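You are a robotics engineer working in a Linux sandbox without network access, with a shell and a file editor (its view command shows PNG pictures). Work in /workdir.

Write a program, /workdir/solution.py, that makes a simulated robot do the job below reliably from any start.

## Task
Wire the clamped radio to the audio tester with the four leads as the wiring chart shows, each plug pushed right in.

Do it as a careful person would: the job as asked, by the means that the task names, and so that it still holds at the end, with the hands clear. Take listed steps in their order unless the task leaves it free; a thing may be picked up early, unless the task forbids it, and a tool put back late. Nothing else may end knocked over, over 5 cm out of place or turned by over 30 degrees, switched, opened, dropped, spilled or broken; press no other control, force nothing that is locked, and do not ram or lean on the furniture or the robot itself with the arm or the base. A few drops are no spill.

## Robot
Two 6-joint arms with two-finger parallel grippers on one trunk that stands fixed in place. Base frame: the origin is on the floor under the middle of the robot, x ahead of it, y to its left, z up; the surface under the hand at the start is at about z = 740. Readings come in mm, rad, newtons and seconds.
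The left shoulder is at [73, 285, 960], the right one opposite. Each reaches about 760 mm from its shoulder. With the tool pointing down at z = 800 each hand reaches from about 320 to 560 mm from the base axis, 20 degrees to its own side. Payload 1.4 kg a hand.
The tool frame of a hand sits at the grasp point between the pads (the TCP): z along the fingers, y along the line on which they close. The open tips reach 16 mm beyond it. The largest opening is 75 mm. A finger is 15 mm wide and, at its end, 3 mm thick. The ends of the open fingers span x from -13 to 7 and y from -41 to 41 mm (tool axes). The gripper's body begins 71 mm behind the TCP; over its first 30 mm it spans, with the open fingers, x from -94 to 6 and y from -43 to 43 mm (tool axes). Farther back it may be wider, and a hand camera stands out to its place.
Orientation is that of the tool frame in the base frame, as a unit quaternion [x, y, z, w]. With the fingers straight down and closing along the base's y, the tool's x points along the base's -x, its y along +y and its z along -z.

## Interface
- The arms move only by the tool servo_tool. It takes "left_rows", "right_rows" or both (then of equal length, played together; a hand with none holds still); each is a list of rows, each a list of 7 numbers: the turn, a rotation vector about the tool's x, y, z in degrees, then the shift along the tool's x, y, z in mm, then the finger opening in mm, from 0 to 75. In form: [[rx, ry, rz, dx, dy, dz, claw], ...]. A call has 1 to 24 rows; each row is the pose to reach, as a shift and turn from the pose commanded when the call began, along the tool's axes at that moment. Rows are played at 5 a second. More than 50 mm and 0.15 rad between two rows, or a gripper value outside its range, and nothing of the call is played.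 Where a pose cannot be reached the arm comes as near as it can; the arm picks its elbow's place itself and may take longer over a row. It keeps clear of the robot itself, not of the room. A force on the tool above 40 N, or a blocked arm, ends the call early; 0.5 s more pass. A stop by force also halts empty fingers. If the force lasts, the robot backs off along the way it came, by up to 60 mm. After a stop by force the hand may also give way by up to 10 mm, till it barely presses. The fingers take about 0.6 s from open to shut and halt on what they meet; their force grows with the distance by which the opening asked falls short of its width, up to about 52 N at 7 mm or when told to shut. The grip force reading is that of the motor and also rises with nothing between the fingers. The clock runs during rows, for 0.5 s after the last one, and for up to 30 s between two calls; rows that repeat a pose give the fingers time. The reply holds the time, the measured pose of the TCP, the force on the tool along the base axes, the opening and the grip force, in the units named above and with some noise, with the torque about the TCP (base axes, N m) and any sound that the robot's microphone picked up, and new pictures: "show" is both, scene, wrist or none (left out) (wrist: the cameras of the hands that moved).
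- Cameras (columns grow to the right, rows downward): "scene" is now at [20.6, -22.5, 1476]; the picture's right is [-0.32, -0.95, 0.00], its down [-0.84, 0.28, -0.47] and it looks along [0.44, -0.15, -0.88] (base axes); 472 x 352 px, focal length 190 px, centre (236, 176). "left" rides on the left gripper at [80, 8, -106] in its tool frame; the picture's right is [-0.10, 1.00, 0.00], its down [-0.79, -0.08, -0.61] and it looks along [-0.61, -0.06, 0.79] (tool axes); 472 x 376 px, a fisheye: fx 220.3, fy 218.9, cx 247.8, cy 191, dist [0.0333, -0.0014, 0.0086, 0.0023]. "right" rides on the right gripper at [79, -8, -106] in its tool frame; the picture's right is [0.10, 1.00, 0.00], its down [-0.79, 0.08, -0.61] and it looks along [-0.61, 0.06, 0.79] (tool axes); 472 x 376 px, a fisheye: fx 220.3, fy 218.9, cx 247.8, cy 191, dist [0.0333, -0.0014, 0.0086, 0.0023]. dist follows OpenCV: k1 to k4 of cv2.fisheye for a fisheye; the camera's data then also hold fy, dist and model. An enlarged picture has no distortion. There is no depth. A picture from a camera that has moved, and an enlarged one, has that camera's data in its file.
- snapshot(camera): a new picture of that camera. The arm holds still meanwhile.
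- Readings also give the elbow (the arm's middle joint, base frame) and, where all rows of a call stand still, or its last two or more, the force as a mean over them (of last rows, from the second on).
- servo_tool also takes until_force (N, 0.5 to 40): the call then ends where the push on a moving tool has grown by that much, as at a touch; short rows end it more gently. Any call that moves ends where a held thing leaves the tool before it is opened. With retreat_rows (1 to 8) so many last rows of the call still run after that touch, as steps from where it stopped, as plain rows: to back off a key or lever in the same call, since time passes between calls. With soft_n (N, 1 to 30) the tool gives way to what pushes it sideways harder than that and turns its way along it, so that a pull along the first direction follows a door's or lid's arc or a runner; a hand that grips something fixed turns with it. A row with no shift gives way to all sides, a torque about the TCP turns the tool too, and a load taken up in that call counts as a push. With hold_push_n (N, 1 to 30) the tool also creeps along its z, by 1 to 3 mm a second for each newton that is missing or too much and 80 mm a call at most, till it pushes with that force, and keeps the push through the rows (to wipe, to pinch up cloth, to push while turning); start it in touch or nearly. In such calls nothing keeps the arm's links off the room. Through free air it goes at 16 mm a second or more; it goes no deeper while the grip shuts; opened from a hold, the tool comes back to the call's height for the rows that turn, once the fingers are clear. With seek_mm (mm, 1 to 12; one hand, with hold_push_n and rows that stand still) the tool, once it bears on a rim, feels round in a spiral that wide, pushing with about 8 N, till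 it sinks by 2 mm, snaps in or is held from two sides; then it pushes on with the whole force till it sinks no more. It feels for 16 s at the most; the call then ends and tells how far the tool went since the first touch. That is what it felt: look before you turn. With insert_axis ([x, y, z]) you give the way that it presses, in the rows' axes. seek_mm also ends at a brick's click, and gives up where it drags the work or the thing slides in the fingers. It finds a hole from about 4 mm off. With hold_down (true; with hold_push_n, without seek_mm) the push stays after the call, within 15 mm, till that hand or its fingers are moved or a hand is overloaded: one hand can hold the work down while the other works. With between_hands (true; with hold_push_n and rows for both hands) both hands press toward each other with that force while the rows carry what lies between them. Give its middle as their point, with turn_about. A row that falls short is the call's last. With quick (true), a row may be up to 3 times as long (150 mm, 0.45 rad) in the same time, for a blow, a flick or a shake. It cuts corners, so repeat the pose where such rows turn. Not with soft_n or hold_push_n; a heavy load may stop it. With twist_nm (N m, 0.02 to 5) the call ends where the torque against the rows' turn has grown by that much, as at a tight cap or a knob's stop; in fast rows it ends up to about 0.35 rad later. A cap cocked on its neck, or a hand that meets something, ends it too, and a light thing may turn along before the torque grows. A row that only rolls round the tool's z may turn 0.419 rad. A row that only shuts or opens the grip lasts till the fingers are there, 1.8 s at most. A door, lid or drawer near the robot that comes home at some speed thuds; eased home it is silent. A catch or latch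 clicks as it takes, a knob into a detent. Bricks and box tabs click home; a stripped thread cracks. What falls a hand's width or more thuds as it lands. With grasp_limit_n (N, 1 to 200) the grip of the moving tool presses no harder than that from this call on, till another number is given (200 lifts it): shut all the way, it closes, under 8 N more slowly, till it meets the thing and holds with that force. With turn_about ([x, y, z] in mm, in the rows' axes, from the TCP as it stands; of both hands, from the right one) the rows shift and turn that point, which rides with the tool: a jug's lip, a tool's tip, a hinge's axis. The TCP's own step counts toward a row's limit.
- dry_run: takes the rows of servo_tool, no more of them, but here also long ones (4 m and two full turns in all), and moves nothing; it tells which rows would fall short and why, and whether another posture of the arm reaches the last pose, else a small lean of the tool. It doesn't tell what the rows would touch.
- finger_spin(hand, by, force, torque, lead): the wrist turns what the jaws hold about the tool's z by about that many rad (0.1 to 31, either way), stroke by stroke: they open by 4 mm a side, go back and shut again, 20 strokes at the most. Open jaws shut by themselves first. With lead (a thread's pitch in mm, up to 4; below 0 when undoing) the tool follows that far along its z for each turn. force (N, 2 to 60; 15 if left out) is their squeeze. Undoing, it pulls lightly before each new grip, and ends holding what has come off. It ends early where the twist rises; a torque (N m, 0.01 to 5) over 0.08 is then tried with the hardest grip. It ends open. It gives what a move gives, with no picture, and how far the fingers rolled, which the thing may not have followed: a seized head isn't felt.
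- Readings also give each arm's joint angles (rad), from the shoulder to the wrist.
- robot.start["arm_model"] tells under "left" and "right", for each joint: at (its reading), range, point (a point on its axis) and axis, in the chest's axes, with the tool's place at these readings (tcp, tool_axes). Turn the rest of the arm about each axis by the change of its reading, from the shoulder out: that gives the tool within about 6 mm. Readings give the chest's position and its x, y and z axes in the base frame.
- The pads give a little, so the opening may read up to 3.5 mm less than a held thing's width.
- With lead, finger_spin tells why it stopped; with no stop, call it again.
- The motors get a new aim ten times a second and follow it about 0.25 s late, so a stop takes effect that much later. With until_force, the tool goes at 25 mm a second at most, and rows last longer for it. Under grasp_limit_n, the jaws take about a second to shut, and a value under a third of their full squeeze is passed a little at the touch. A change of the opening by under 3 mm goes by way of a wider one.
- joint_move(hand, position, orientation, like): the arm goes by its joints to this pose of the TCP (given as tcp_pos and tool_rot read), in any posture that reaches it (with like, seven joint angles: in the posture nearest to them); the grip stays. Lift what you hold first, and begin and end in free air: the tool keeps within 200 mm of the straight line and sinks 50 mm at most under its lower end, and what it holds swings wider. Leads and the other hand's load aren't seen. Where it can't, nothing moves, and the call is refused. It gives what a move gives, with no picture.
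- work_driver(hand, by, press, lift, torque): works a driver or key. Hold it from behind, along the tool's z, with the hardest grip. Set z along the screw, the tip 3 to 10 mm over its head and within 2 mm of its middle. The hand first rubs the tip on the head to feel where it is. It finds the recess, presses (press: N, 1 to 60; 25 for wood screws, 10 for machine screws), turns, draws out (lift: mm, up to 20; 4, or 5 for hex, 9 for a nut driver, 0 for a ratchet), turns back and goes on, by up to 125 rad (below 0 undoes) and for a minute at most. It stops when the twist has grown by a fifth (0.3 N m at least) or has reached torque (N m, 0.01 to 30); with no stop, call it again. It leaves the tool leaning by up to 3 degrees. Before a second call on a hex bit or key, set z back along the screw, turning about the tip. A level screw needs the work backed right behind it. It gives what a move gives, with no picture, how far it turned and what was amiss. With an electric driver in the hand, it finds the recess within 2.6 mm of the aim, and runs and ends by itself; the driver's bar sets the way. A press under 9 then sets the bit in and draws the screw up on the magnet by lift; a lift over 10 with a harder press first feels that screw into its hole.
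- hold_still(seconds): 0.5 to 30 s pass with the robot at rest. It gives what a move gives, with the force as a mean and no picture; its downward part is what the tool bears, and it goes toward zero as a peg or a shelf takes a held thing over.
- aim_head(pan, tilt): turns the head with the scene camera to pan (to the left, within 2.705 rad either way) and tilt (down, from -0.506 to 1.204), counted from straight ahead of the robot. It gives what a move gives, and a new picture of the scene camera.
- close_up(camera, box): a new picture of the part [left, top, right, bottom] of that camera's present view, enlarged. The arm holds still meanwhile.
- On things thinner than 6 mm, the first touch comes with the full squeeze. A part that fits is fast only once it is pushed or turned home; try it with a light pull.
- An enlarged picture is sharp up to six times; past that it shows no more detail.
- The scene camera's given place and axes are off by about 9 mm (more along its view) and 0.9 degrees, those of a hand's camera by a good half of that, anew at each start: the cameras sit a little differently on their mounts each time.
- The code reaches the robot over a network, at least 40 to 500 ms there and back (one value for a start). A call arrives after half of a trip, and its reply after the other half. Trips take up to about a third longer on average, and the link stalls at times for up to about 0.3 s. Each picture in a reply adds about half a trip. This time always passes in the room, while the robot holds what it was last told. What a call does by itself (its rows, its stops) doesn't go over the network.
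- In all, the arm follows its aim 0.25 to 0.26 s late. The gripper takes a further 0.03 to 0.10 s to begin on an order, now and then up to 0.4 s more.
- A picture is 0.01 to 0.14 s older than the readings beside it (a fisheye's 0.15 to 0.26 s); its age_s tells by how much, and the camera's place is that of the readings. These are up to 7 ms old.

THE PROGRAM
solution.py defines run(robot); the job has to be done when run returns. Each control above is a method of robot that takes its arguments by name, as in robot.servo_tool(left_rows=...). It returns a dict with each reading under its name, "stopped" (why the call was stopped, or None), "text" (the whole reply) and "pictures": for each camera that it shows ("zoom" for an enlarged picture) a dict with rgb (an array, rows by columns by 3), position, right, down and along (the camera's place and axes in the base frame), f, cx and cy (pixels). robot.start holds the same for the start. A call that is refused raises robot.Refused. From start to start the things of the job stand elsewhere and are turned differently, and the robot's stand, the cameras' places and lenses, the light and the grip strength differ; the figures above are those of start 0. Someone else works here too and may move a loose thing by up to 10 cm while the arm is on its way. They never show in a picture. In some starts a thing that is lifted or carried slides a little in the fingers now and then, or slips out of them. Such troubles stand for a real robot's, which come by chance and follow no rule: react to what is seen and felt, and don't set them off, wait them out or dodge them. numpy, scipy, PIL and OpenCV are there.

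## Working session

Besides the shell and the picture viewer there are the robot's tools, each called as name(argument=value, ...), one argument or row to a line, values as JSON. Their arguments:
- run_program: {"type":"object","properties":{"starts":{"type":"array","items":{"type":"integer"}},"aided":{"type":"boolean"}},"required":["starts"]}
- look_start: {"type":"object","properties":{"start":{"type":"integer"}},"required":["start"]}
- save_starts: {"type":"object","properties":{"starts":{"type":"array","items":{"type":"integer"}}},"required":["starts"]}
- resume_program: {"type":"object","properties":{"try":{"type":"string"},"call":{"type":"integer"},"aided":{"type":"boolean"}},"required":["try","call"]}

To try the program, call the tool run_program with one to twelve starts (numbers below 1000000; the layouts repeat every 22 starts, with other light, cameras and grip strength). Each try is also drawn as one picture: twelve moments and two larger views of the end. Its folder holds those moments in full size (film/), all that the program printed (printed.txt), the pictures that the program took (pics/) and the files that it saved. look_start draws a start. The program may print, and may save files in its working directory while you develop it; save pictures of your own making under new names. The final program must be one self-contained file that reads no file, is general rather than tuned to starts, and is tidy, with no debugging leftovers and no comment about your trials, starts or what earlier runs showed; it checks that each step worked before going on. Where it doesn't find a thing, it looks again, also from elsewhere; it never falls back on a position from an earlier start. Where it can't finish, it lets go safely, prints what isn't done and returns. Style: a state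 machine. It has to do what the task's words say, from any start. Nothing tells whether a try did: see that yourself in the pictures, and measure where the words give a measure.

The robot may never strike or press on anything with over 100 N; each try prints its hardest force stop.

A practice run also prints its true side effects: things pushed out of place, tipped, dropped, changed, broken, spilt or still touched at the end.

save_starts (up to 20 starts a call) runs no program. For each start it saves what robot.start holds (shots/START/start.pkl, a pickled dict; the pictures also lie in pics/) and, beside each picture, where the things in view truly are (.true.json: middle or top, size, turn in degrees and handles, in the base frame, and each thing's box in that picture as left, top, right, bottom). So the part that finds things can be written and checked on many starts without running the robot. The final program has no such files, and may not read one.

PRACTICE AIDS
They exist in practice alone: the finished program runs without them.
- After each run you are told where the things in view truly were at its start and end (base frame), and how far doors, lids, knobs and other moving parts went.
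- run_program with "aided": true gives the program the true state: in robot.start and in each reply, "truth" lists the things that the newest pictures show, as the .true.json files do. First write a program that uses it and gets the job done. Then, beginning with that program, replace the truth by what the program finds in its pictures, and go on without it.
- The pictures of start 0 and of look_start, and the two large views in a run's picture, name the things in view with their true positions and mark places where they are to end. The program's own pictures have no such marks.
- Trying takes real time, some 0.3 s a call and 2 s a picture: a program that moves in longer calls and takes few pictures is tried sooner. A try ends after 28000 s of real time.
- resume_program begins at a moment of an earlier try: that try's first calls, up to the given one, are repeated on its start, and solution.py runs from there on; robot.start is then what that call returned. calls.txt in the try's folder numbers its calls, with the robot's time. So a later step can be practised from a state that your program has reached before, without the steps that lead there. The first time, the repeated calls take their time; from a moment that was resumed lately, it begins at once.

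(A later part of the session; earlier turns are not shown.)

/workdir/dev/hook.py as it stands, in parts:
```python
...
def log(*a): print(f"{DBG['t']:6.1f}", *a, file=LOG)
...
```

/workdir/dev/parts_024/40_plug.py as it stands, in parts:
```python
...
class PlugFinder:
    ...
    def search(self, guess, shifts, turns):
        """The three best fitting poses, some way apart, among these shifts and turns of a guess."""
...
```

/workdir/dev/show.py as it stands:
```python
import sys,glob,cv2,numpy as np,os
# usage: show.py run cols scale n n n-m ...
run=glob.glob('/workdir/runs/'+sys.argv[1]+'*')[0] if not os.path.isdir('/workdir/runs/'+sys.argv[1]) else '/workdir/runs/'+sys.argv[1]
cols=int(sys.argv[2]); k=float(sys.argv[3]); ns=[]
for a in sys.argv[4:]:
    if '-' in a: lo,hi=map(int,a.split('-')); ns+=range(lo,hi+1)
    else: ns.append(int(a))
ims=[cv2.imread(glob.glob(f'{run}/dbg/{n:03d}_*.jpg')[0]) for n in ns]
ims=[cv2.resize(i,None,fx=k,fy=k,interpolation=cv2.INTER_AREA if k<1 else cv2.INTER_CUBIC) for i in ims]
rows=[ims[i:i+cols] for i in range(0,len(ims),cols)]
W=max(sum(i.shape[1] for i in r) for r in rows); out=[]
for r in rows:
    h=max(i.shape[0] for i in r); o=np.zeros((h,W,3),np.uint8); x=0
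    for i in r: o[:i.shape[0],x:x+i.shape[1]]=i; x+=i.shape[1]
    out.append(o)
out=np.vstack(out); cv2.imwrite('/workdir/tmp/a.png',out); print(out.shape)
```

```bash
cd /workdir && cat dev/parts/40_plug.py && cat dev/parts/30_scene.py && grep -n "offset" runs/024_start1{37,40}/log.txt && python3 dev/show.py 024_start140 4 0.7 1 72-77 79
```

```text
# ---------------------------------------------------------------- fingers and plugs, seen from a hand

def finger_bodies(tool, gap):
    """Both fingers as convex pieces."""
    return [place(tool, (piece + [0, gap / 2, 0]) * [1, side, 1])
            for side in (1, -1) for piece in (FINGER[:8], FINGER[4:])]


def camera_offset(view, tool, gap):
    """How far the hand's camera truly lies from its given place (tool axes), judged by the fingertips, or None."""
    maps = colour_maps(view.image, view.mat)
    dark = (view.image.max(2) < 0.75 * view.mat[1]) & (maps["mat"] < 0.5)
    labels = cv2.connectedComponents(cv2.morphologyEx(dark.astype(np.uint8), cv2.MORPH_OPEN, disc(2)))[1]
    rows, sums = [], []
    for side in (1, -1):
        tip = (FINGER_TIP + [0, gap / 2, 0]) * [1, side, 1]
        end, root = view.project(place(tool, [tip, tip + [0, 2 * side, -18]]))
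        near = np.zeros(labels.shape, np.uint8)
        cv2.circle(near, tuple(int(v) for v in root), int(1.2 * norm(end - root)), 1, -1)
        finger = np.argwhere(labels == np.bincount(labels[(near > 0) & (labels > 0)], minlength=1).argmax())[:, ::-1]
        finger = finger[norm(finger - end, axis=1) < 1.5 * norm(end - root)]
        if len(finger) < 100:
            return None
        forward = finger @ unit(end - root)
        ray = view.ray(finger[forward > forward.max() - 3].mean(0)) @ tool[:3, :3]
        rows.append(np.eye(3) - np.outer(ray, ray))
        sums.append(rows[-1] @ (tip - place(inv(tool), view.origin)))
    offset = np.linalg.lstsq(np.vstack(rows), np.concatenate(sums), rcond=None)[0]
    return offset if norm(offset) < 26 and norm(np.vstack(rows) @ offset - np.concatenate(sums)) < 1.5 else None


def silhouette(core, rounding, eye):
    """Points about 1 mm apart on the outline of a convex body seen from `eye`, and the outward directions there.

    The body is the hull of the points `core`, grown by `rounding`."""
    plane = np.linalg.svd(eye[None])[2][1:].T * norm(eye)
    hull = core[cv2.convexHull((unit(core - eye) @ plane).astype(np.float32), returnPoints=False)[:, 0]]
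    points, outward = [], []
    for a, b in zip(hull, np.roll(hull, -1, 0)):
        normal = unit(np.cross(b - a, a - eye))
        normal *= np.sign(normal @ (a - core.mean(0)))
        count = int(norm((unit(b - eye) - unit(a - eye)) @ plane)) + 1
        points.extend(np.linspace(a, b, count) + normal * rounding)
        outward.extend([normal] * count)
    return np.array(points), np.array(outward)


def sight_gap(points, line, eye):
    """How far points appear from the nearest point of a line, seen from `eye`."""
    return norm(unit(points - eye)[:, None] - unit(line - eye), axis=2).min(1) * norm(eye)


class PlugFinder:
    """Finds a plug of one colour in a picture by its colour and its outline."""
    HIDDEN = 0.4                # what a point counts that another lead covers

    def __init__(self, view, colour):
        self.view, self.colour = view, colour
        maps = colour_maps(view.image, view.mat, 0.45)
        self.fill = self.skin = maps[colour].astype(np.float32)
        r, g, b = np.moveaxis(np.log(view.image + 8), -1, 0)
        grey = np.minimum(r + b - 2 * g, 0)
        self.inner = {"red": r - g, "yellow": (r + g) / 2 - b, "white": grey + np.minimum(r, b),
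                      "black": grey - np.minimum(np.maximum(r, g), np.float32(np.log(view.mat[1] + 8)))}[colour]
        self.spill = self.fill * np.float32(0.6 if colour in ("red", "yellow") else 0)
        if colour == "black":
            self.skin = np.maximum(self.fill, maps["grey"]).astype(np.float32)
        self.bare = (maps["mat"] * (1 - self.skin) * (colour != "black")).astype(np.float32)
        maps = colour_maps(view.image, view.mat)
        others = {"red": ("yellow", "white"), "yellow": ("red", "white")}.get(colour, ("red", "yellow"))
        leads = (sum(maps[other] for other in others) > 0.7).astype(np.uint8)
        self.covered = cv2.dilate(cv2.morphologyEx(leads, cv2.MORPH_OPEN, disc(4)), disc(2))

    def outline(self, T):
        """Points on the plug's outline, and the outward directions there, in its frame.

        The glossy black body mirrors the mat where it is seen edge-on, so its long pin stands in for those parts."""
        eye = place(inv(T), self.view.origin)
        core = corners(*zip(PLUG_ROUNDING - PLUG_HALF, PLUG_HALF - PLUG_ROUNDING))
        points, outward = silhouette(core, PLUG_ROUNDING - GLINT[self.colour], eye)
        clear = sight_gap(points, np.linspace([-18, 0, 0], [-45, 0, -4], 12), eye) > 3
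        if self.colour == "black":
            facing = np.sign(points) * unit(eye)
            clear &= ~((facing[:, :2] > 0) & (facing[:, :2] < 0.45) & (np.abs(points[:, :2]) > PLUG_HALF[:2] - 1.5)
                       & (points[:, 2:] < 4)).any(1)
            axis = np.linspace([PLUG_HALF[0], 0, 0], [PLUG_HALF[0] + PIN_LENGTH["black"] - PIN_SHEEN, 0, 0], 20)
            ring = 1.2 * np.array([[0, np.cos(a), np.sin(a)] for a in np.arange(0, 6.2, np.pi / 4)])
            pin, away = silhouette(np.vstack([axis[0] + ring, axis[-1] + ring]), PIN_SHEEN, eye)
            ahead = eye[0] + (pin[:, 0] - eye[0]) * (eye[2] - PLUG_HALF[2]) / (eye[2] - pin[:, 2]) > PLUG_HALF[0] + 1
            clear &= (sight_gap(points, axis, eye) > 3) | (ahead.sum() < 3)
            return np.vstack([points[clear], pin[ahead]]), np.vstack([outward[clear], away[ahead]])
        return points[clear], outward[clear]

    def scores(self, T, shifts, margin):
        """How well the plug fits at the pose T moved by each of these shifts, from 0 to 1."""
        points, outward = (part[::2] for part in self.outline(T))
        body = corners([-10, -3, 4], [-4, 0, 4], [3])
        inside, outside, middle = (self.view.project(place(T, ring) + (shifts @ T[:3, :3].T)[:, None])
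                                   for ring in (points - margin * outward, points + margin * outward, body))
        edge = ramp(pick(self.inner, inside) - pick(self.inner, outside), 0.03, 0.3)
        edge = edge * pick(self.skin, inside) * (1 - pick(self.spill, outside)) - pick(self.bare, inside)
        edge = np.where(pick(self.covered, inside) | pick(self.covered, outside), self.HIDDEN, edge)
        fill = np.where(pick(self.covered, middle), self.HIDDEN, pick(self.fill, middle))
        return (0.7 * edge.mean(1) + 0.3 * fill.mean(1)) * self.view.sees(place(T, shifts), 10)

    def search(self, guess, shifts, turns):
        """The three best fitting poses, some way apart, among these shifts and turns of a guess."""
        scores = np.array([self.scores(guess @ pose(rotation=turn(vector)), shifts @ turn(vector), 1.5) - 0.1 * norm(vector)
                           for vector in turns])
        best = scores.max(0) - 0.001 * norm(shifts, axis=1)
        for _ in range(3):
            k = best.argmax()
            best[norm(shifts - shifts[k], axis=1) < 3.5] = -np.inf
            yield guess @ pose(shifts[k], turn(turns[scores[:, k].argmax()]))

    def fit(self, T, prior, spread):
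        """The pose refined on the outline, and how well it fits, from 0 to 1."""
        for reach in (2.5, 1.8, 1.2, 0.8):
            points, outward = self.outline(T)
            misfit, _ = outline_misfit(self.view, T, points, outward, reach, self.covered, self.inner)
            T = settle(T, [(misfit, 0.2 + 0.25 * reach)], prior, spread)
        hidden = pick(self.covered, self.view.project(place(T, points))).sum()
        share = ((np.abs(misfit(T)) < 0.5).sum() + self.HIDDEN * hidden) / len(points)
        self.quality = share, self.scores(T, np.zeros((1, 3)), 1.2)[0]
        return T, (share + self.scores(T, np.zeros((1, 3)), 1.2)[0]) / 2

    def has_cable(self, T):
        """Whether the cable leaves the end that the pose takes for the rear."""
        strips = (place(T, corners(way * np.arange(22, 32, 2), range(-4, 5), [0])).reshape(5, 9, 3) for way in (-1, 1))
        rear, front = (pick(self.fill, self.view.project(strip)).max(1).mean() for strip in strips)
        return rear > 0.5 or rear > front

    def best(self, trials, least):
        """The best pose from these trials, each the arguments of a fit, or None. A later one must be clearly better."""
        best, bar = None, least
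        for trial in trials:
            T, fitness = self.fit(*trial)
            best, bar = (T, fitness + 0.06) if fitness > bar else (best, max(bar, least + 0.06))
            if bar > 0.86:
                break
        return best

    def lying(self, guess, radius):
        """Trials for a lying plug: as far off as guessed, then nearer (a stretched arm sags), then up on one edge."""
        steps, turns = np.arange(-radius, radius + 1, 2.0), corners([0], [0], np.radians(np.arange(-24, 25, 8)))
        shifts, sure = corners(steps, steps, [0]), radius < 20
        spread = np.array([4, 6, 4, 0.04, 0.03, 0.1] if sure else [10, 10, 8, 0.06, 0.06, 0.2])
        first = next(self.search(guess, shifts, turns))
        yield first, guess if sure else first, spread
        depths = np.outer([-8, 0, 8, 16, 24, 32], unit(place(inv(guess), self.view.origin)))
        for T in self.search(guess, (shifts + depths[:, None]).reshape(-1, 3), turns):
            yield T, T, spread
        for roll in (0.5, -0.5):
            T = first @ pose(rotation=turn([roll, 0, 0]))
            yield T, T, np.r_[spread[:3], 0.2, spread[4:]]

    def on_bench(self, guess, radius):
        """A lying plug within `radius` of a guess: its pose, or None."""
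        return self.best(self.lying(guess, radius), 0.6 if radius < 20 else 0.54)

    def in_hand(self, guess):
        """A plug between the fingers, or None. It may have slid in them, but keeps the pitch that it was gripped at."""
        across = np.cross(unit(place(inv(guess), self.view.origin) * [1, 0, 1]), [0, 1, 0])
        starts = self.search(guess, np.outer(np.arange(-8, 8.1, 0.5), across), np.zeros((1, 3)))
        return self.best(((T, T, [2, 0.2, 2, 0.003, 0.006, 0.003]) for T in starts), 0.5)
# ---------------------------------------------------------------- the bench, seen from the head

class Bench:
    """The mat's outline, and a grid over it for pictures as from straight above."""
    CELL = 1.5

    def __init__(self, front, back, right, left):
        self.front, self.back, self.right, self.left = front, back, right, left
        self.xs = np.arange(min(back, front + 600), front - 40, -self.CELL)
        self.ys = np.arange(left + 40, right - 40, -self.CELL)

    def moved(self, offset):
        return Bench(self.front + offset[0], self.back + offset[0], self.right + offset[1], self.left + offset[1])

    def part(self, near, far, first, last):
        """The corners of a part of the mat: mm from its front edge, and shares of its width from the left."""
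        return corners([self.front + near, self.front + far], np.interp([first, last], [0, 1], [self.left, self.right]), [BENCH_Z])

    def grid(self, z):
        x, y = np.meshgrid(self.xs, self.ys, indexing="ij")
        return np.dstack([x, y, np.full_like(x, z)])

    def cells(self, points):
        points = np.asarray(points, float)
        return np.stack([self.ys[0] - points[..., 1], self.xs[0] - points[..., 0]], -1) / self.CELL

    def inside(self, points):
        """How far points lie within the mat's outline."""
        return -box_gap(np.asarray(points, float)[..., :2], (self.front, self.right), (self.back, self.left))


def bare_mat(view, points):
    """Which points of a grid show the mat itself, rather than its mirror image in a glossy face."""
    mat = (colour_maps(view.colours(points), view.mat)["mat"] > 0.8) & view.sees(points)
    return cv2.medianBlur(mat.astype(np.uint8), 5)


def find_bench(view):
    x, y = np.meshgrid(np.arange(100.0, 1100, 3), np.arange(-900.0, 700, 3), indexing="ij")
    points = np.dstack([x, y, np.full_like(x, BENCH_Z)])
    mat = bare_mat(view, points)
    labels = cv2.connectedComponents(cv2.morphologyEx(mat, cv2.MORPH_CLOSE, disc(4)))[1]
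    green = labels == np.bincount(labels[mat > 0], minlength=2).argmax()
    rows, columns = np.nonzero(green.sum(1) > 60)[0], np.nonzero(green.sum(0) > 40)[0]
    if len(rows) < 100 or len(columns) < 150:
        return None
    return Bench(x[rows[0], 0], x[rows[-1], 0], y[0, columns[0]], y[0, columns[-1]])


def find_units(view, bench):
    """Rough panel poses: the two notches that the units cut into the free mat, the left one first."""
    points = bench.grid(BENCH_Z)
    other = (1 - bare_mat(view, points)) & (bench.inside(points) > 25) & view.sees(points)
    other = cv2.morphologyEx(other, cv2.MORPH_OPEN, np.ones((41, 61), np.uint8))
    reach = np.where(other.any(0), (other[::-1] > 0).argmax(0), len(other))
    count, labels = cv2.connectedComponents((np.abs(reach - np.percentile(reach, 25)) < 25).astype(np.uint8)[None])
    spans = [np.nonzero(labels[0] == k)[0] for k in range(1, count)]
    return [pose([bench.xs[-1] + bench.CELL * np.median(reach[span]), bench.ys[span].mean(), SOCKET_Z])
            for span in spans if 150 < len(span) * bench.CELL < 260]


def face_grid(panel, cell, half_width, low, high):
    y, z = np.meshgrid(np.arange(half_width, -half_width - 1e-6, -cell), np.arange(high, low - 1e-6, -cell))
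    return place(panel, np.dstack([0 * y, y, z]))


def find_holes(view, panel):
    """Pixels of four evenly spaced holes in a row near the supposed panel, from left to right, or None."""
    cell = 0.4
    points = face_grid(panel, cell, 135, -85, 85)
    dark = ink(view.colours(points), int(13 / cell))
    count, labels, boxes, _ = cv2.connectedComponentsWithStats((dark > 0.35).astype(np.uint8))
    spots = []
    for k in range(1, count):
        width, height, area = boxes[k, 2] * cell, boxes[k, 3] * cell, boxes[k, 4] * cell ** 2
        if 3 < width < 11 and 2.5 < height < 11 and 0.6 < width / height < 1.6 and area > 0.62 * width * height:
            spot = cv2.dilate((labels == k).astype(np.uint8), disc(2))
            rim = cv2.dilate(spot, disc(4)) > spot
            if (dark[rim] > 0.3).mean() < 0.02:
                spots.append(np.average(points[spot > 0], 0, np.clip(dark[spot > 0] - 0.15, 0, 0.3)))
    spots = sorted(spots, key=lambda spot: -spot @ panel[:3, 1])[:24]
    rows = [np.array(row) for row in combinations(spots, 4)]
    rows = [row for row in rows if 33 < norm(row[3] - row[0]) / 3 < 54 and abs(row[3, 2] - row[0, 2]) < 30]
    uneven = [np.abs(np.diff(row, 2, axis=0)).max() for row in rows]
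    return view.project(rows[int(np.argmin(uneven))]) if rows and min(uneven) < 4 else None


def top_view(views, bench):
    """The bench as from straight above, pieced together from several pictures."""
    points = bench.grid(PLUG_Z)
    rgb, best = np.zeros(points.shape, np.uint8), np.zeros(points.shape[:2])
    for view in views:
        pixels = view.project(points)
        worth = np.clip(np.minimum(pixels, view.size - 1 - pixels).min(-1), 0, 30) * view.focal[0]
        better = worth > best
        tile = view.colours(points)
        tile = np.clip(tile * np.array(MAT_RGB) / mat_colour(tile[worth > 0]), 0, 255)
        rgb[better], best[better] = tile[better], worth[better]
    return rgb, best > 0


def plug_stencils(colour, yaw, cell):
    """Weights that favour a body with its cable behind it and none of its colour around it; and those surroundings."""
    reach = int(42 / cell)
    y, x = np.meshgrid(*[np.arange(reach, -reach - 1, -1) * cell] * 2)
    ahead, aside = x * np.cos(yaw) + y * np.sin(yaw), np.abs(y * np.cos(yaw) - x * np.sin(yaw))
    body = (np.abs(ahead) < 15) & (aside < 7)
    tail = (ahead < -17) & (ahead > -34) & (aside < 2.5)
    beside = (ahead < 26) & (ahead > -30) & (aside < 17) & ((aside > 11) | (ahead > 20) & (aside > 4)
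                                                            | (ahead < -20) & (aside > 6.5))
    beyond = (ahead > 18) & (ahead < 38) & (aside < 3) & ((colour != "white") | (ahead > 30))
    parts = ((body, 0.85), (tail, 0.15), (beside, -0.6), (beyond, -0.1))
    return sum(part * weight / part.sum() for part, weight in parts), beside / beside.sum()


class Layout:
    """What lies where on the bench at one moment: each lead's pixels and its loose plugs."""
    LIKELY = 0.62               # the least score of a plug

    def __init__(self, views, bench, solids):
        """`solids` are the corners of the things that stand on the bench and hide part of it."""
        self.bench = bench
        self.rgb, seen = top_view(views, bench)
        hidden = np.zeros(seen.shape, np.uint8)
        for solid in solids:
            outline = bench.cells(views[0].on_level(views[0].project(solid), PLUG_Z))
            cv2.fillConvexPoly(hidden, cv2.convexHull(np.round(outline).astype(np.int32)), 1)
        self.seen = seen & (hidden == 0) & (bench.inside(bench.grid(PLUG_Z)) > -3)
        maps = colour_maps(self.rgb, np.array(MAT_RGB))
        self.maps = {colour: (maps[colour] * self.seen).astype(np.float32) for colour in COLOURS}
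        self.bare = np.clip(maps["mat"] + maps["red"] + maps["yellow"], 0, 1).astype(np.float32)

    def plugs(self, colour):
        """Up to four likely plugs of one colour as (score, pose), the likeliest first."""
        yaws, scores = np.radians(np.arange(0, 360, 6)), []
        for yaw in yaws:
            own, around = plug_stencils(colour, yaw, self.bench.CELL)
            scores.append(cv2.filter2D(self.maps[colour], -1, own, borderType=cv2.BORDER_CONSTANT)
                          - 0.6 * ramp(cv2.filter2D(self.bare, -1, around), 0.65, 0.25))
        scores = np.array(scores)
        best, found = scores.max(0), []
        while len(found) < 4 and best.max() > self.LIKELY:
            row, column = np.unravel_index(best.argmax(), best.shape)
            found.append((float(best.max()), level_pose([self.bench.xs[row], self.bench.ys[column], PLUG_Z],
                                                        wrap(yaws[scores[:, row, column].argmax()]))))
            cv2.ellipse(best, (int(column), int(row)), (20, 9), -90 - np.degrees(heading(found[-1][1])), 0, 360, 0, -1)
        return found

    def room(self, colour):
        """For each cell, its distance from the other leads."""
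        others = sum(self.maps[other] for other in COLOURS if other != colour) > 0.5
        others = cv2.morphologyEx(others.astype(np.uint8), cv2.MORPH_OPEN, np.ones((2, 2), np.uint8))
        return cv2.distanceTransform(1 - others, cv2.DIST_L2, 3) * self.bench.CELL

    def at(self, cells, points):
        return pick(cells, self.bench.cells(np.atleast_2d(points)))

    def strand(self, colour, start=None):
        """The points of a lead that hang together with the one nearest to `start`, and how far along it each lies.

        Without a start, it is the hindmost point of the largest piece."""
        within = self.bench.inside(self.bench.grid(PLUG_Z)) > 14
        lead = ((self.maps[colour] > 0.4) & within).astype(np.uint8)
        hidden = cv2.dilate(lead, disc(20)) & within & (~self.seen | (self.room(colour) < 4))
        _, labels, boxes, _ = cv2.connectedComponentsWithStats(cv2.dilate(lead, disc(1)) | hidden)
        bridged = ((boxes[labels, 2:4].max(-1) * self.bench.CELL > 60) & (labels > 0)).astype(np.uint8)
        cells = np.argwhere(lead & bridged)
        points = self.bench.grid(PLUG_Z)[tuple(cells.T)]
        along, front = np.full(lead.shape, np.inf), np.zeros_like(lead)
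        if len(cells):
            pieces = labels[tuple(cells.T)]
            start = points[pieces == np.bincount(pieces).argmax()][0] if start is None else start
            front[tuple(cells[norm(points[:, :2] - start[:2], axis=1).argmin()])] = 1
        for step in range(300):
            along[(front > 0) & np.isinf(along)] = 2 * step * self.bench.CELL
            front = cv2.dilate(front, disc(2)) & bridged
        along = along[tuple(cells.T)]
        return points[np.isfinite(along)], along[np.isfinite(along)]
runs/024_start137/log.txt:3:  11.8   [1] offset [ 7.2  5.1 -3.5]
runs/024_start137/log.txt:136: 488.9   [75] offset None
runs/024_start137/log.txt:137: 491.9   [76] offset None
runs/024_start137/log.txt:138: 495.2   [77] offset None
runs/024_start137/log.txt:139: 498.6   [78] offset None
runs/024_start137/log.txt:140: 501.8   [79] offset None
runs/024_start137/log.txt:142: 508.8   [80] offset None
runs/024_start140/log.txt:3:  10.2   [1] offset [-4.9  5.7  4.9]
runs/024_start140/log.txt:111: 340.9   [72] offset None
runs/024_start140/log.txt:112: 345.3   [73] offset None
runs/024_start140/log.txt:113: 349.8   [74] offset None
runs/024_start140/log.txt:114: 353.0   [75] offset None
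runs/024_start140/log.txt:115: 355.1   [76] offset None
runs/024_start140/log.txt:116: 357.4   [77] offset None
runs/024_start140/log.txt:120: 376.5   [79] offset None
runs/024_start140/log.txt:121: 380.8   [80] offset None
runs/024_start140/log.txt:122: 383.9   [81] offset None
runs/024_start140/log.txt:123: 386.1   [82] offset None
runs/024_start140/log.txt:124: 388.2   [83] offset None
runs/024_start140/log.txt:125: 390.4   [84] offset None
(660, 1320, 3)
```

View /workdir/tmp/a.png

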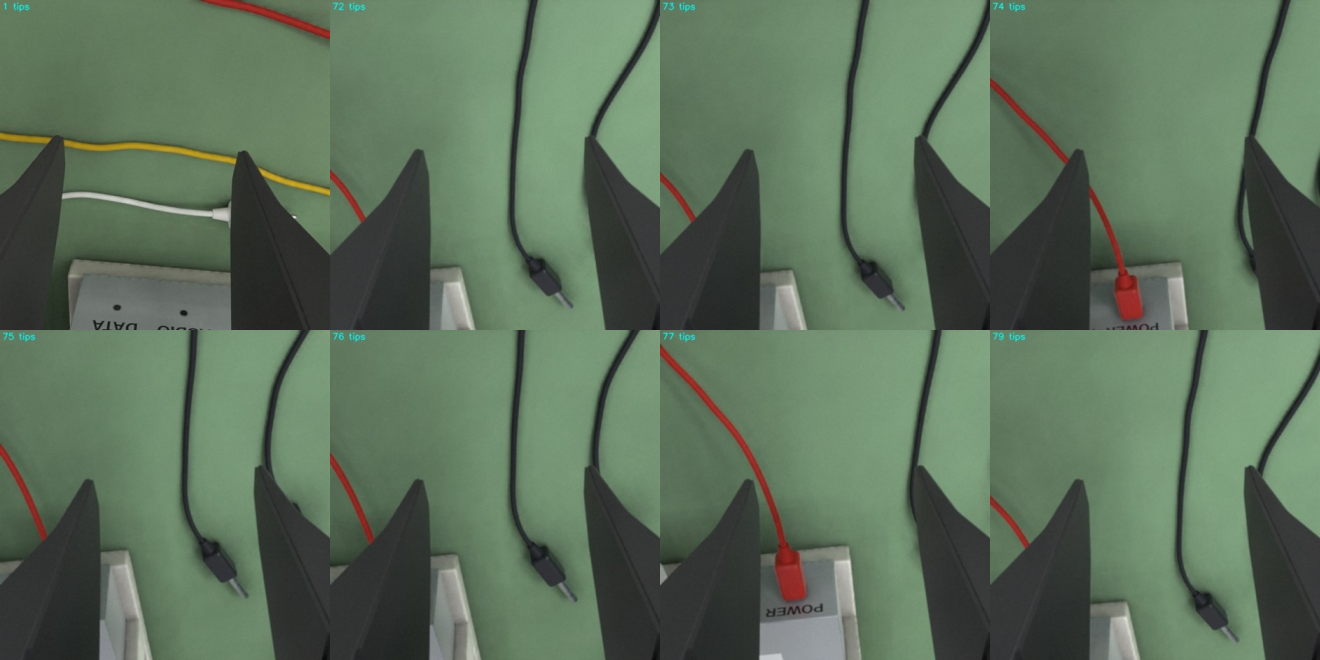

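```bash
cd /workdir && awk '$1>=203 && $1<=375' runs/024_start149/log.txt | cut -c1-190; echo; awk '$1>=423 && $1<=472' runs/024_start132/log.txt | cut -c1-190; python3 dev/show.py 024_start149 4 0.7 39-46 55 56 63 64
```

```text
 203.5 [36] JOB yellow right -> radio cost 11.0 lean 20 roll 0 at [340.   86.8] 102 true 348 84 747 yaw 99 tilt 90
 223.6   [37] bench  q 0.84 0.98 at [344.1  84.7 752.5] 98 rel [ -8.3   0.7 -63.8   0.7   0.2  -3.5]  true 348 84 747 yaw 99 tilt 90
 225.8   [38] bench  q 0.88 0.99 at [345.4  83.7 752.5] 98 rel [ -1.2  -1.6 -18.3   0.8  -0.4  -0.3]  true 348 84 747 yaw 99 tilt 90
 227.5   [39] bench  q 0.92 0.99 at [345.7  83.4 752.2] 99 rel [ 0.1 -1.7  0.4  2.5 -0.9  0.4]  true 348 84 747 yaw 99 tilt 90
 230.8   shut 14.7 13.0
 234.2   gap 13.8
 237.5   [40] hand  q 0.30 0.60 at [354.5 -64.6 818.3] 1 rel [ 4.6  0.   0.5  0.  -0.9  0.1] [4.5 0.1] true 357 -67 817 yaw 3 tilt 76
 239.3   [41] miss [-34.2  -2.1  -6. ] tilt [-2.4  2.8  0.5] q 18 18 19 19 true 389 -75 780 yaw 1 tilt 91
 241.8   [42] miss [-17.3   1.1   1.3] tilt [0.2 0.1 0. ] q 23 23 32 33 true 405 -72 787 yaw 1 tilt 94
 244.1   [43] miss [-6.1  0.3  2.7] tilt [-0.  -0.4  0. ] q 22 22 39 40 true 416 -73 789 yaw 1 tilt 94
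 245.9   [44] miss [-6.7  0.4 -0.1] tilt [-0.1 -0.1  0.1] q 20 20 38 38 true 416 -73 786 yaw 1 tilt 94
 245.9 ENTER
 249.0   [45] miss [ 2.7 -0.1  0.5] tilt [-0.2 -0.4  0.1] q 25 25 37 38 true 425 -73 787 yaw 1 tilt 94
 249.0 PUSH
 253.2   [46] miss [ 2.7 -0.2 -0.2] tilt [-0.2  1.7  0.8] q 23 23 34 35 true 425 -74 787 yaw 1 tilt 92
 253.2 BACK_OFF
 256.8   [47] hand  q 0.35 0.61 at [347.7 -71.  814.5] 0 rel [ 6.1  0.4  0.   0.1 -1.   0.3] [ 1.6 -0.5] true 350 -75 815 yaw 1 tilt 76
 258.8   [48] miss [-30.3   1.4   3.9] tilt [-1.7  1.8  0.2] q 17 17 23 23 true 390 -72 791 yaw 0 tilt 92
 261.3   [49] miss [-16.1   1.5   5.8] tilt [ 0.2 -0.2 -0. ] q 22 22 41 41 true 405 -72 792 yaw 0 tilt 94
 263.5   [50] miss [-5.4 -1.2  5. ] tilt [ 0.3 -0.7 -0.1] q 24 24 42 43 true 415 -74 792 yaw 0 tilt 94
 265.4   [51] miss [-5.  -0.8  4.5] tilt [ 0.1  0.1 -0.1] q 23 23 37 38 true 416 -74 791 yaw 0 tilt 94
 267.2   [52] miss [-3.2 -0.3  4.6] tilt [ 0.2 -0.4 -0.3] q 23 23 38 39 true 417 -73 791 yaw 0 tilt 94
 269.1   [53] miss [-4.8  0.1  3.2] tilt [ 0.  -0.2 -0.1] q 23 23 34 34 true 416 -73 790 yaw 0 tilt 94
 269.1 ENTER
 272.2   [54] miss [4.3 1.9 1.8] tilt [-0.1 -0.4  0.4] q 25 25 35 35 true 425 -72 789 yaw 1 tilt 94
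 272.2 PUSH
 276.5   [55] miss [4.3 1.5 1.3] tilt [0.3 1.2 0.8] q 24 24 39 39 true 425 -72 789 yaw 1 tilt 92
 280.4   stopped in row 12 (right hand): the arm was blocked; the commanded pose is 
 282.7   sway
 282.7   [56] miss [-13.9 -10.3  -2.3] tilt [-0.6  2.6  0.4] q 26 26 34 34 true 425 -77 791 yaw 0 tilt 90
 282.7 BACK_OFF
 286.6   [57] hand  q 0.40 0.74 at [354.5 -71.2 816.6] -0 rel [ 7.5  0.7 -1.   0.1 -1.1  0.3] [ 1.4 -1.1] true 356 -76 818 yaw 0 tilt 78
 288.4   [58] miss [-32.5   1.    0.2] tilt [-1.8  2.5  0.4] q 14 14 20 20 true 387 -73 788 yaw 0 tilt 91
 290.9   [59] miss [-16.1   2.7   2.5] tilt [ 0.  -0.2  0.4] q 21 21 33 33 true 403 -71 790 yaw 0 tilt 94
 293.1   [60] miss [-4.4  2.5  0.9] tilt [ 0.2 -0.6  0.3] q 21 21 39 39 true 415 -72 788 yaw 0 tilt 94
 295.1   [61] miss [-5.6  0.9  0.2] tilt [ 0.  -0.1  0.1] q 20 20 39 39 true 414 -73 788 yaw 0 tilt 94
 296.9   [62] miss [-5.7  1.  -0.3] tilt [ 0.2 -0.2  0. ] q 20 20 38 38 true 414 -73 787 yaw 0 tilt 94
 296.9 ENTER
 299.9   [63] miss [ 6.   0.1 -1.9] tilt [ 0.1 -0.6  0. ] q 25 25 38 38 true 426 -74 786 yaw 0 tilt 94
 299.9 PUSH
 304.1   [64] miss [14.2  1.3 -3.6] tilt [ 0.2 -0.2  0.3] q 24 24 31 31 true 434 -73 785 yaw 0 tilt 93
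 304.1 BACK_OFF
 306.5 !! back_off Interrupted the plug does not go in
 306.5 RECOVER
 311.3   stopped in row 9 (right hand): the force on the tool changed by as much as 
 319.4 [65] JOB yellow right -> radio cost 9.5 lean 20 roll 0 at [350.5 -64.7] 0 true 356 -68 748 yaw -2 tilt 89
 335.2   [66] bench  q 0.87 0.97 at [350.3 -62.5 749.7] -3 rel [ -2.8   1.  -63.9  -1.2   2.   -2.7]  true 356 -68 748 yaw -2 tilt 89
 337.7   [67] bench  q 0.97 0.99 at [349.5 -62.3 749.4] -3 rel [ -1.3   1.3 -20.7   0.7   2.6  -0.2]  true 356 -68 748 yaw -2 tilt 89
 339.5   [68] bench  q 0.95 0.99 at [348.4 -63.4 749.6] -3 rel [-1.5 -1.   0.3  1.1  3.5 -0.1]  true 356 -68 748 yaw -2 tilt 89
 342.0   shut 14.7 14.9
 345.2   gap 14.1
 346.5   [69] hand  q 0.35 0.64 at [351.5 -68.8 822.4] -0 rel [2.2 0.1 0.9 0.  3.4 0.1] [3.7 0.9] true 354 -72 822 yaw 0 tilt 79
 348.3   [70] miss [-30.7   1.    3.3] tilt [-1.8  2.   0.3] q 21 21 23 23 true 391 -73 788 yaw 0 tilt 94
 350.7   [71] miss [-16.4   2.2   2.1] tilt [-0.1 -0.3 -0. ] q 22 22 37 37 true 406 -71 787 yaw 0 tilt 96
 353.1   [72] miss [-5.7 -1.1  0.9] tilt [-0.  -0.2 -0.2] q 24 24 43 43 true 417 -74 786 yaw 0 tilt 96
 353.1 ENTER
 356.2   [73] miss [ 3.1 -0.3 -1.9] tilt [-0.3  0.2  0.3] q 25 25 38 38 true 426 -74 785 yaw 0 tilt 95
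 356.2 PUSH
 360.4   [74] miss [11.2  0.1 -2.3] tilt [0.2 0.6 0.3] q 24 24 39 39 true 434 -73 784 yaw 0 tilt 94
 365.8   heard snap
 365.8   [75] miss [16.4  0.2 -0.6] tilt [ 0.4 -0.5  0.2] q 26 26 39 40 true 439 -73 785 yaw 0 tilt 92
 365.8 RELEASE

 423.0 [78] JOB black left -> tester RELAY cost 54.0 lean 30 roll -21 spot [ 364.2 -179. ] 0 at [545.7  91.5] 18 true 557 101 747 yaw 21 tilt 90
 441.8   sway
 441.8   [79] bench  q 0.75 0.87 at [550.9  92.8 754.2] 18 rel [  3.1   1.1 -59.8  -0.7  -2.4  -0.3]  true 557 101 747 yaw 21 tilt 90
 446.8   sway
 446.8   [80] bench  q 0.84 0.92 at [548.7  93.  754. ] 18 rel [ -0.2   1.5 -18.7  -1.5  -4.3  -0. ]  true 557 101 747 yaw 21 tilt 90
 448.4   [81] bench  q 0.85 0.92 at [547.9  92.7 753.9] 18 rel [-0.3  1.5 -2.7 -1.  -4.4  0.3]  true 557 101 747 yaw 21 tilt 90
 449.9   [82] bench  q 0.89 0.91 at [547.7  92.6 754.1] 18 rel [-0.5  1.5 -2.5 -0.8 -4.4  0.3]  true 557 101 747 yaw 21 tilt 90
 452.5   shut 14.5 13.2
 456.9   gap 14.0
 456.9 RELAY
 456.9 !! relay Interrupted out of reach
 456.9 RECOVER
 461.8   stopped in row 8 (left hand): the force on the tool changed by as much as w
 471.0 [83] JOB black right -> tester cost 53.3 lean 35 roll 0 at [364.2  88.5] 54 true 369 101 748 yaw 55 tilt 88
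(990, 1320, 3)
```

View /workdir/tmp/a.png

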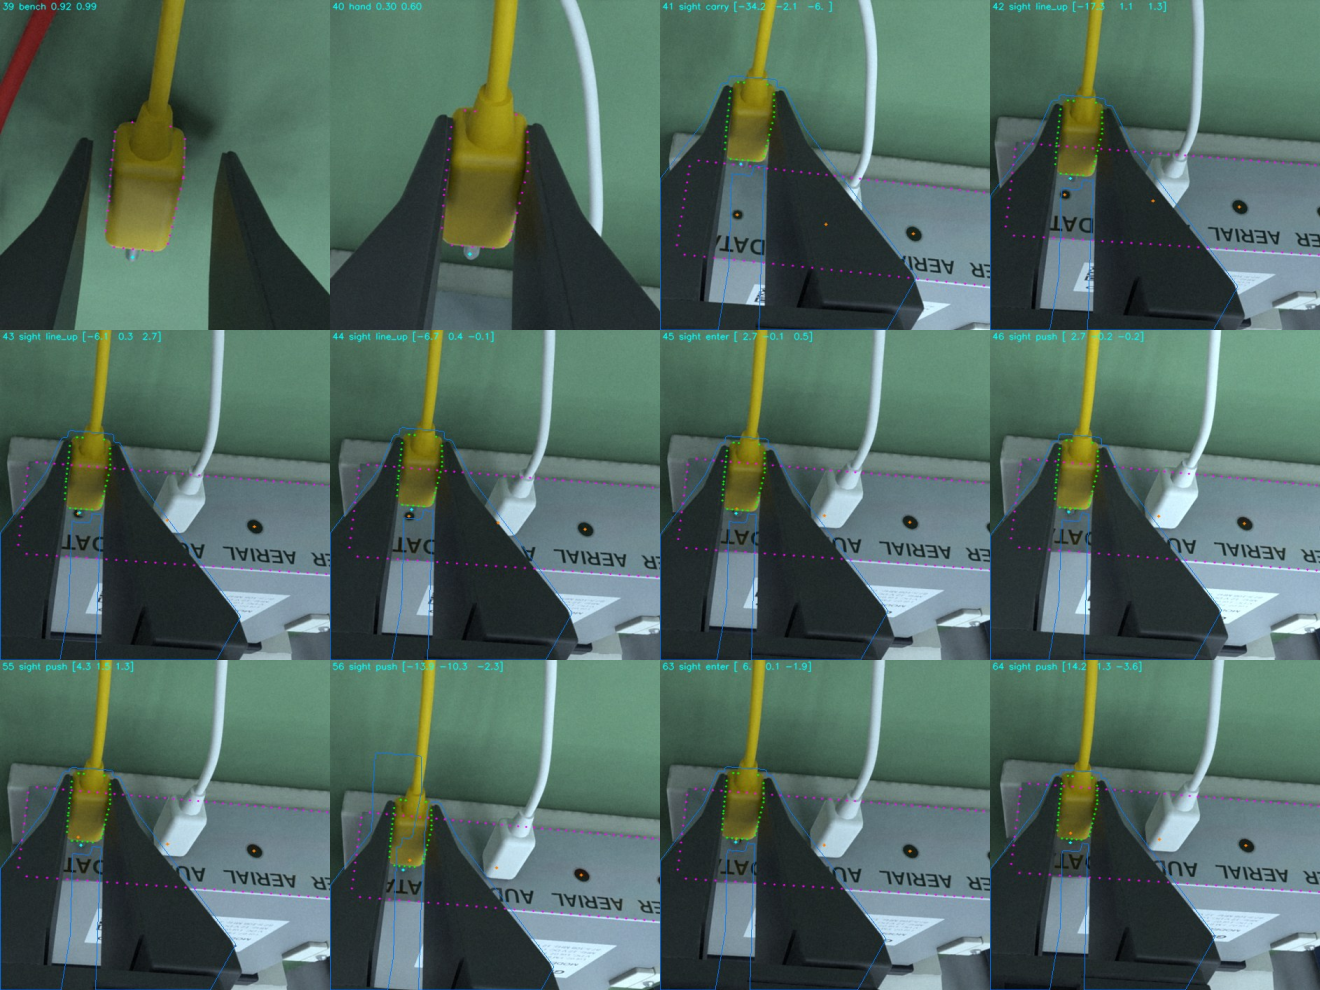

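```bash
cd /workdir && cat > dev/t_bias.py <<'E'
import re,glob,sys,numpy as np
PIN={"red":10,"yellow":14,"white":14,"black":30}
rows=[]
for f in sorted(sum((glob.glob(f'runs/{r}_*/log.txt') for r in sys.argv[1:]),[])):
    cur=None
    for l in open(f):
        m=re.search(r'JOB (\w+) (\w+) -> (\w+).*lean (-?\d+) roll (-?\d+)',l)
        if m: cur=dict(f=f.split('/')[1],c=m[1],arm=m[2],lean=int(m[4]),roll=int(m[5]),hands=[],t=l[:6]); continue
        if cur is None: continue
        m=re.search(r' hand  q ([\d.]+) ([\d.]+) .*\] \[ *(-?[\d.]+) +(-?[\d.]+) *\] true',l)
        if m: cur['hands'].append([float(x) for x in m.groups()])
        m=re.search(r'miss \[ *(-?[\d.]+) +(-?[\d.]+) +(-?[\d.]+) *\]',l)
        if m: cur['miss']=[float(x) for x in m.groups()]
        if 'RELEASE' in l and len(cur['hands'])==1: rows.append(cur); cur=None
A=np.array([[*r['hands'][0],r['miss'][0]-PIN[r['c']],r['miss'][1],r['miss'][2],r['lean']] for r in rows])
for c in PIN:
    k=np.array([r['c']==c for r in rows]); B=A[k]
    print(c,len(B),'share %.2f'%B[:,0].mean(),'dx %.2f+-%.2f'%(B[:,2].mean(),B[:,2].std()),'bias x %.2f+-%.2f y %.2f+-%.2f z %.2f+-%.2f'%tuple(v for j in (4,5,6) for v in (B[:,j].mean(),B[:,j].std())),'slope',np.polyfit(B[:,2],B[:,4],1).round(2))
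for lo,hi in ((0,.45),(.45,.6),(.6,.75),(.75,1.01)):
    B=A[(A[:,0]>=lo)&(A[:,0]<hi)]
    if len(B)>2: print('share',lo,hi,len(B),'dx %.2f+-%.2f bias %.2f+-%.2f'%(B[:,2].mean(),B[:,2].std(),B[:,4].mean(),B[:,4].std()),'slope',np.polyfit(B[:,2],B[:,4],1).round(2))
for lean in sorted(set(A[:,7])):
    B=A[A[:,7]==lean]; print('lean',lean,len(B),'share %.2f dx %.2f+-%.2f bias %.2f+-%.2f z %.2f+-%.2f'%(B[:,0].mean(),B[:,2].mean(),B[:,2].std(),B[:,4].mean(),B[:,4].std(),B[:,6].mean(),B[:,6].std()))
E
python3 dev/t_bias.py 024 023
```

```text
red 47 share 0.66 dx 1.18+-1.00 bias x 0.88+-1.06 y -0.26+-0.49 z -0.31+-0.54 slope [-0.45  1.41]
yellow 48 share 0.62 dx 1.68+-1.05 bias x -0.21+-1.07 y 0.19+-0.38 z 0.26+-0.72 slope [ 0.33 -0.76]
white 48 share 0.58 dx 0.51+-0.98 bias x 0.24+-1.00 y -0.12+-0.47 z 0.03+-0.57 slope [-0.1   0.29]
black 39 share 0.60 dx -0.43+-1.15 bias x 0.97+-0.84 y -0.12+-0.43 z 0.38+-0.80 slope [-0.    0.97]
share 0 0.45 45 dx 1.05+-1.24 bias 0.62+-1.12 slope [-0.15  0.78]
share 0.45 0.6 20 dx 1.22+-1.40 bias 0.43+-1.00 slope [-0.09  0.54]
share 0.6 0.75 56 dx 0.67+-1.39 bias 0.36+-1.21 slope [-0.25  0.53]
share 0.75 1.01 61 dx 0.57+-1.13 bias 0.38+-1.03 slope [-0.15  0.47]
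lean 20.0 13 share 0.45 dx 0.77+-1.70 bias 1.08+-0.84 z 0.22+-0.53
lean 25.0 47 share 0.55 dx 1.52+-1.19 bias 0.26+-1.16 z 0.14+-0.84
lean 30.0 51 share 0.66 dx 0.89+-1.15 bias 0.56+-1.09 z -0.19+-0.53
lean 35.0 67 share 0.66 dx 0.23+-1.10 bias 0.37+-1.09 z 0.21+-0.72
lean 40.0 4 share 0.61 dx 0.48+-1.17 bias -0.00+-1.11 z 0.10+-0.17
```

```bash
cd /workdir && awk '$1>=429 && $1<=485' runs/024_start149/log.txt | cut -c1-190; echo; awk '$1>=486 && $1<=546' runs/024_start145/log.txt | cut -c1-190;  echo; awk '$1>=146 && $1<=181' runs/024_start144/log.txt | cut -c1-190; python3 dev/show.py 024_start149 4 0.7 91-93 ; cp tmp/a.png tmp/b.png; python3 dev/show.py 024_start145 4 0.7 80-83; python3 -c "
import cv2,numpy as np
a=cv2.imread('tmp/a.png');b=cv2.imread('tmp/b.png');w=max(a.shape[1],b.shape[1])
cv2.imwrite('tmp/a.png',np.vstack([np.pad(x,((0,0),(0,w-x.shape[1]),(0,0))) for x in (b,a)]))"
```

```text
 429.8 [86] JOB red left -> radio cost 7.6 lean 25 roll 0 at [365.5  74.8] 36 true 371 68 747 yaw 35 tilt 90
 445.2   [87] offset [ 5.5  6.2 -2.9]
 454.9   sway
 454.9   [88] bench  q 0.72 0.98 at [372.5  61.  745.9] 40 rel [ -0.7 -13.4 -65.2  -1.9  -0.4   3.6]  true 371 68 747 yaw 35 tilt 90
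 457.2   [89] bench  q 0.86 0.98 at [369.2  61.6 745.9] 40 rel [ -3.2   4.  -18.2  -1.6   0.2   0.6]  true 371 68 747 yaw 35 tilt 90
 459.0   [90] bench  q 0.84 0.99 at [368.7  61.8 744.7] 40 rel [ -3.1   6.4 -11.   -1.    1.2   0.3]  true 371 69 747 yaw 35 tilt 90
 460.8   [91] bench  q 0.89 0.97 at [367.8  63.9 746.8] 36 rel [  0.3  -0.5 -10.4  -3.7   0.9  -4.3]  true 370 71 747 yaw 31 tilt 90
 462.6   [92] bench  q 0.92 1.00 at [368.5  66.5 746.6] 35 rel [ 3.8  0.7  2.7 -3.6  0.3 -1.2]  true 370 71 747 yaw 31 tilt 90
 465.9   shut 14.7 10.5
 469.2   gap 14.1
 471.0   [93] hand NONE q 0.40 0.65 at [351.6  52.2 823.8] 0 rel [ 5.4  0.1  2.5 -0.   0.2 -0.1] [ 1.6 -0.1] true 354 55 824 yaw -5 tilt 72
 471.0 !! carry Interrupted the plug is not seen in the fingers
 471.0 RECOVER
 476.6   stopped in row 8 (left hand): the force on the tool changed by as much as w
 484.4 [94] JOB red left -> radio cost 9.8 lean 20 roll 0 at [350.5  61.3] 0 true 355 55 747 yaw -3 tilt 90

 486.1 [79] JOB black left -> radio cost 46.7 lean 30 roll 0 at [600.6 291.6] -18 true 626 284 747 yaw -17 tilt 90
 504.1   sway
 507.4   sway
 507.4   [80] bench  q 0.76 0.86 at [621.1 288.8 745.6] -23 rel [ 19.3   4.3 -70.1   0.2  -1.1  -4.7]  true 626 284 747 yaw -17 tilt 90
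 510.0   [81] bench  q 0.78 0.95 at [620.  288.6 746.3] -22 rel [  1.1   0.9 -19.    0.7  -2.3   0.8]  true 626 284 747 yaw -17 tilt 90
 514.1   sway
 517.5   sway
 521.8   sway
 521.8   [82] bench  q 0.84 0.98 at [619.1 286.9 746.4] -22 rel [ 0.1 -1.5 -1.6  1.1 -2.6  0.1]  true 626 284 747 yaw -17 tilt 90
 525.1   shut 14.7 10.6
 530.1   gap 14.0
 532.2   [83] hand  q 0.08 0.39 at [372.8 118.5 828. ] -0 rel [-3.4 -0.3  3.2  0.  -2.8 -0. ] [-3.3  5. ] true 386 123 822 yaw 5 tilt 67
 532.2 !! carry Interrupted the plug sits too far back in the fingers
 532.2 RECOVER
 538.0   stopped in row 7 (left hand): the force on the tool changed by as much as w
 545.8 [84] JOB black left -> radio cost 46.4 lean 30 roll 0 at [368.1 107.1] -72 true 381 92 748 yaw -73 tilt 86

 146.3 [26] JOB yellow right -> radio cost 5.0 lean 25 roll -21 at [465.4 -84.4] 48 true 468 -81 747 yaw 48 tilt 90
 165.3   sway
 165.3   [27] bench  q 0.94 0.99 at [468.6 -93.3 744.7] 48 rel [ -8.5  -8.5 -69.4  -1.5   3.7   0.6]  true 468 -81 747 yaw 48 tilt 90
 167.2   [28] bench  q 0.79 0.90 at [468.5 -90.1 744. ] 48 rel [  3.7   5.2 -17.9  -0.6   3.8   0. ]  true 468 -81 747 yaw 48 tilt 90
 168.4   [29] bench  q 0.77 0.86 at [468.6 -86.9 744. ] 48 rel [  2.8   6.1 -16.1  -0.4   4.    0.1]  true 470 -80 747 yaw 48 tilt 90
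 169.6   [30] bench  q 0.82 0.88 at [469.1 -85.5 744.4] 48 rel [  2.9   6.5 -15.8  -0.3   3.8   0.7]  true 471 -80 747 yaw 47 tilt 90
 170.7   [31] bench  q 0.80 0.85 at [469.9 -84.8 744.2] 48 rel [  2.7   6.3 -15.8  -0.7   4.1   0.5]  true 472 -79 747 yaw 47 tilt 90
 171.8   [32] bench  q 0.77 0.85 at [470.9 -84.6 744.2] 48 rel [  2.6   6.6 -15.3  -0.8   4.    0.6]  true 473 -78 747 yaw 47 tilt 90
 172.9   [33] bench  q 0.84 0.84 at [471.9 -83.5 744.2] 48 rel [  2.6   6.4 -15.5  -1.    4.3   0.9]  true 474 -78 747 yaw 47 tilt 90
 172.9 !! grasp Interrupted the fingers do not get down to the plug
 172.9 RECOVER
 180.2 [34] JOB yellow right -> radio cost 6.0 lean 35 roll -21 at [468.4 -78.4] 48 true 470 -75 747 yaw 48 tilt 90
(330, 990, 3)
(330, 1320, 3)
```

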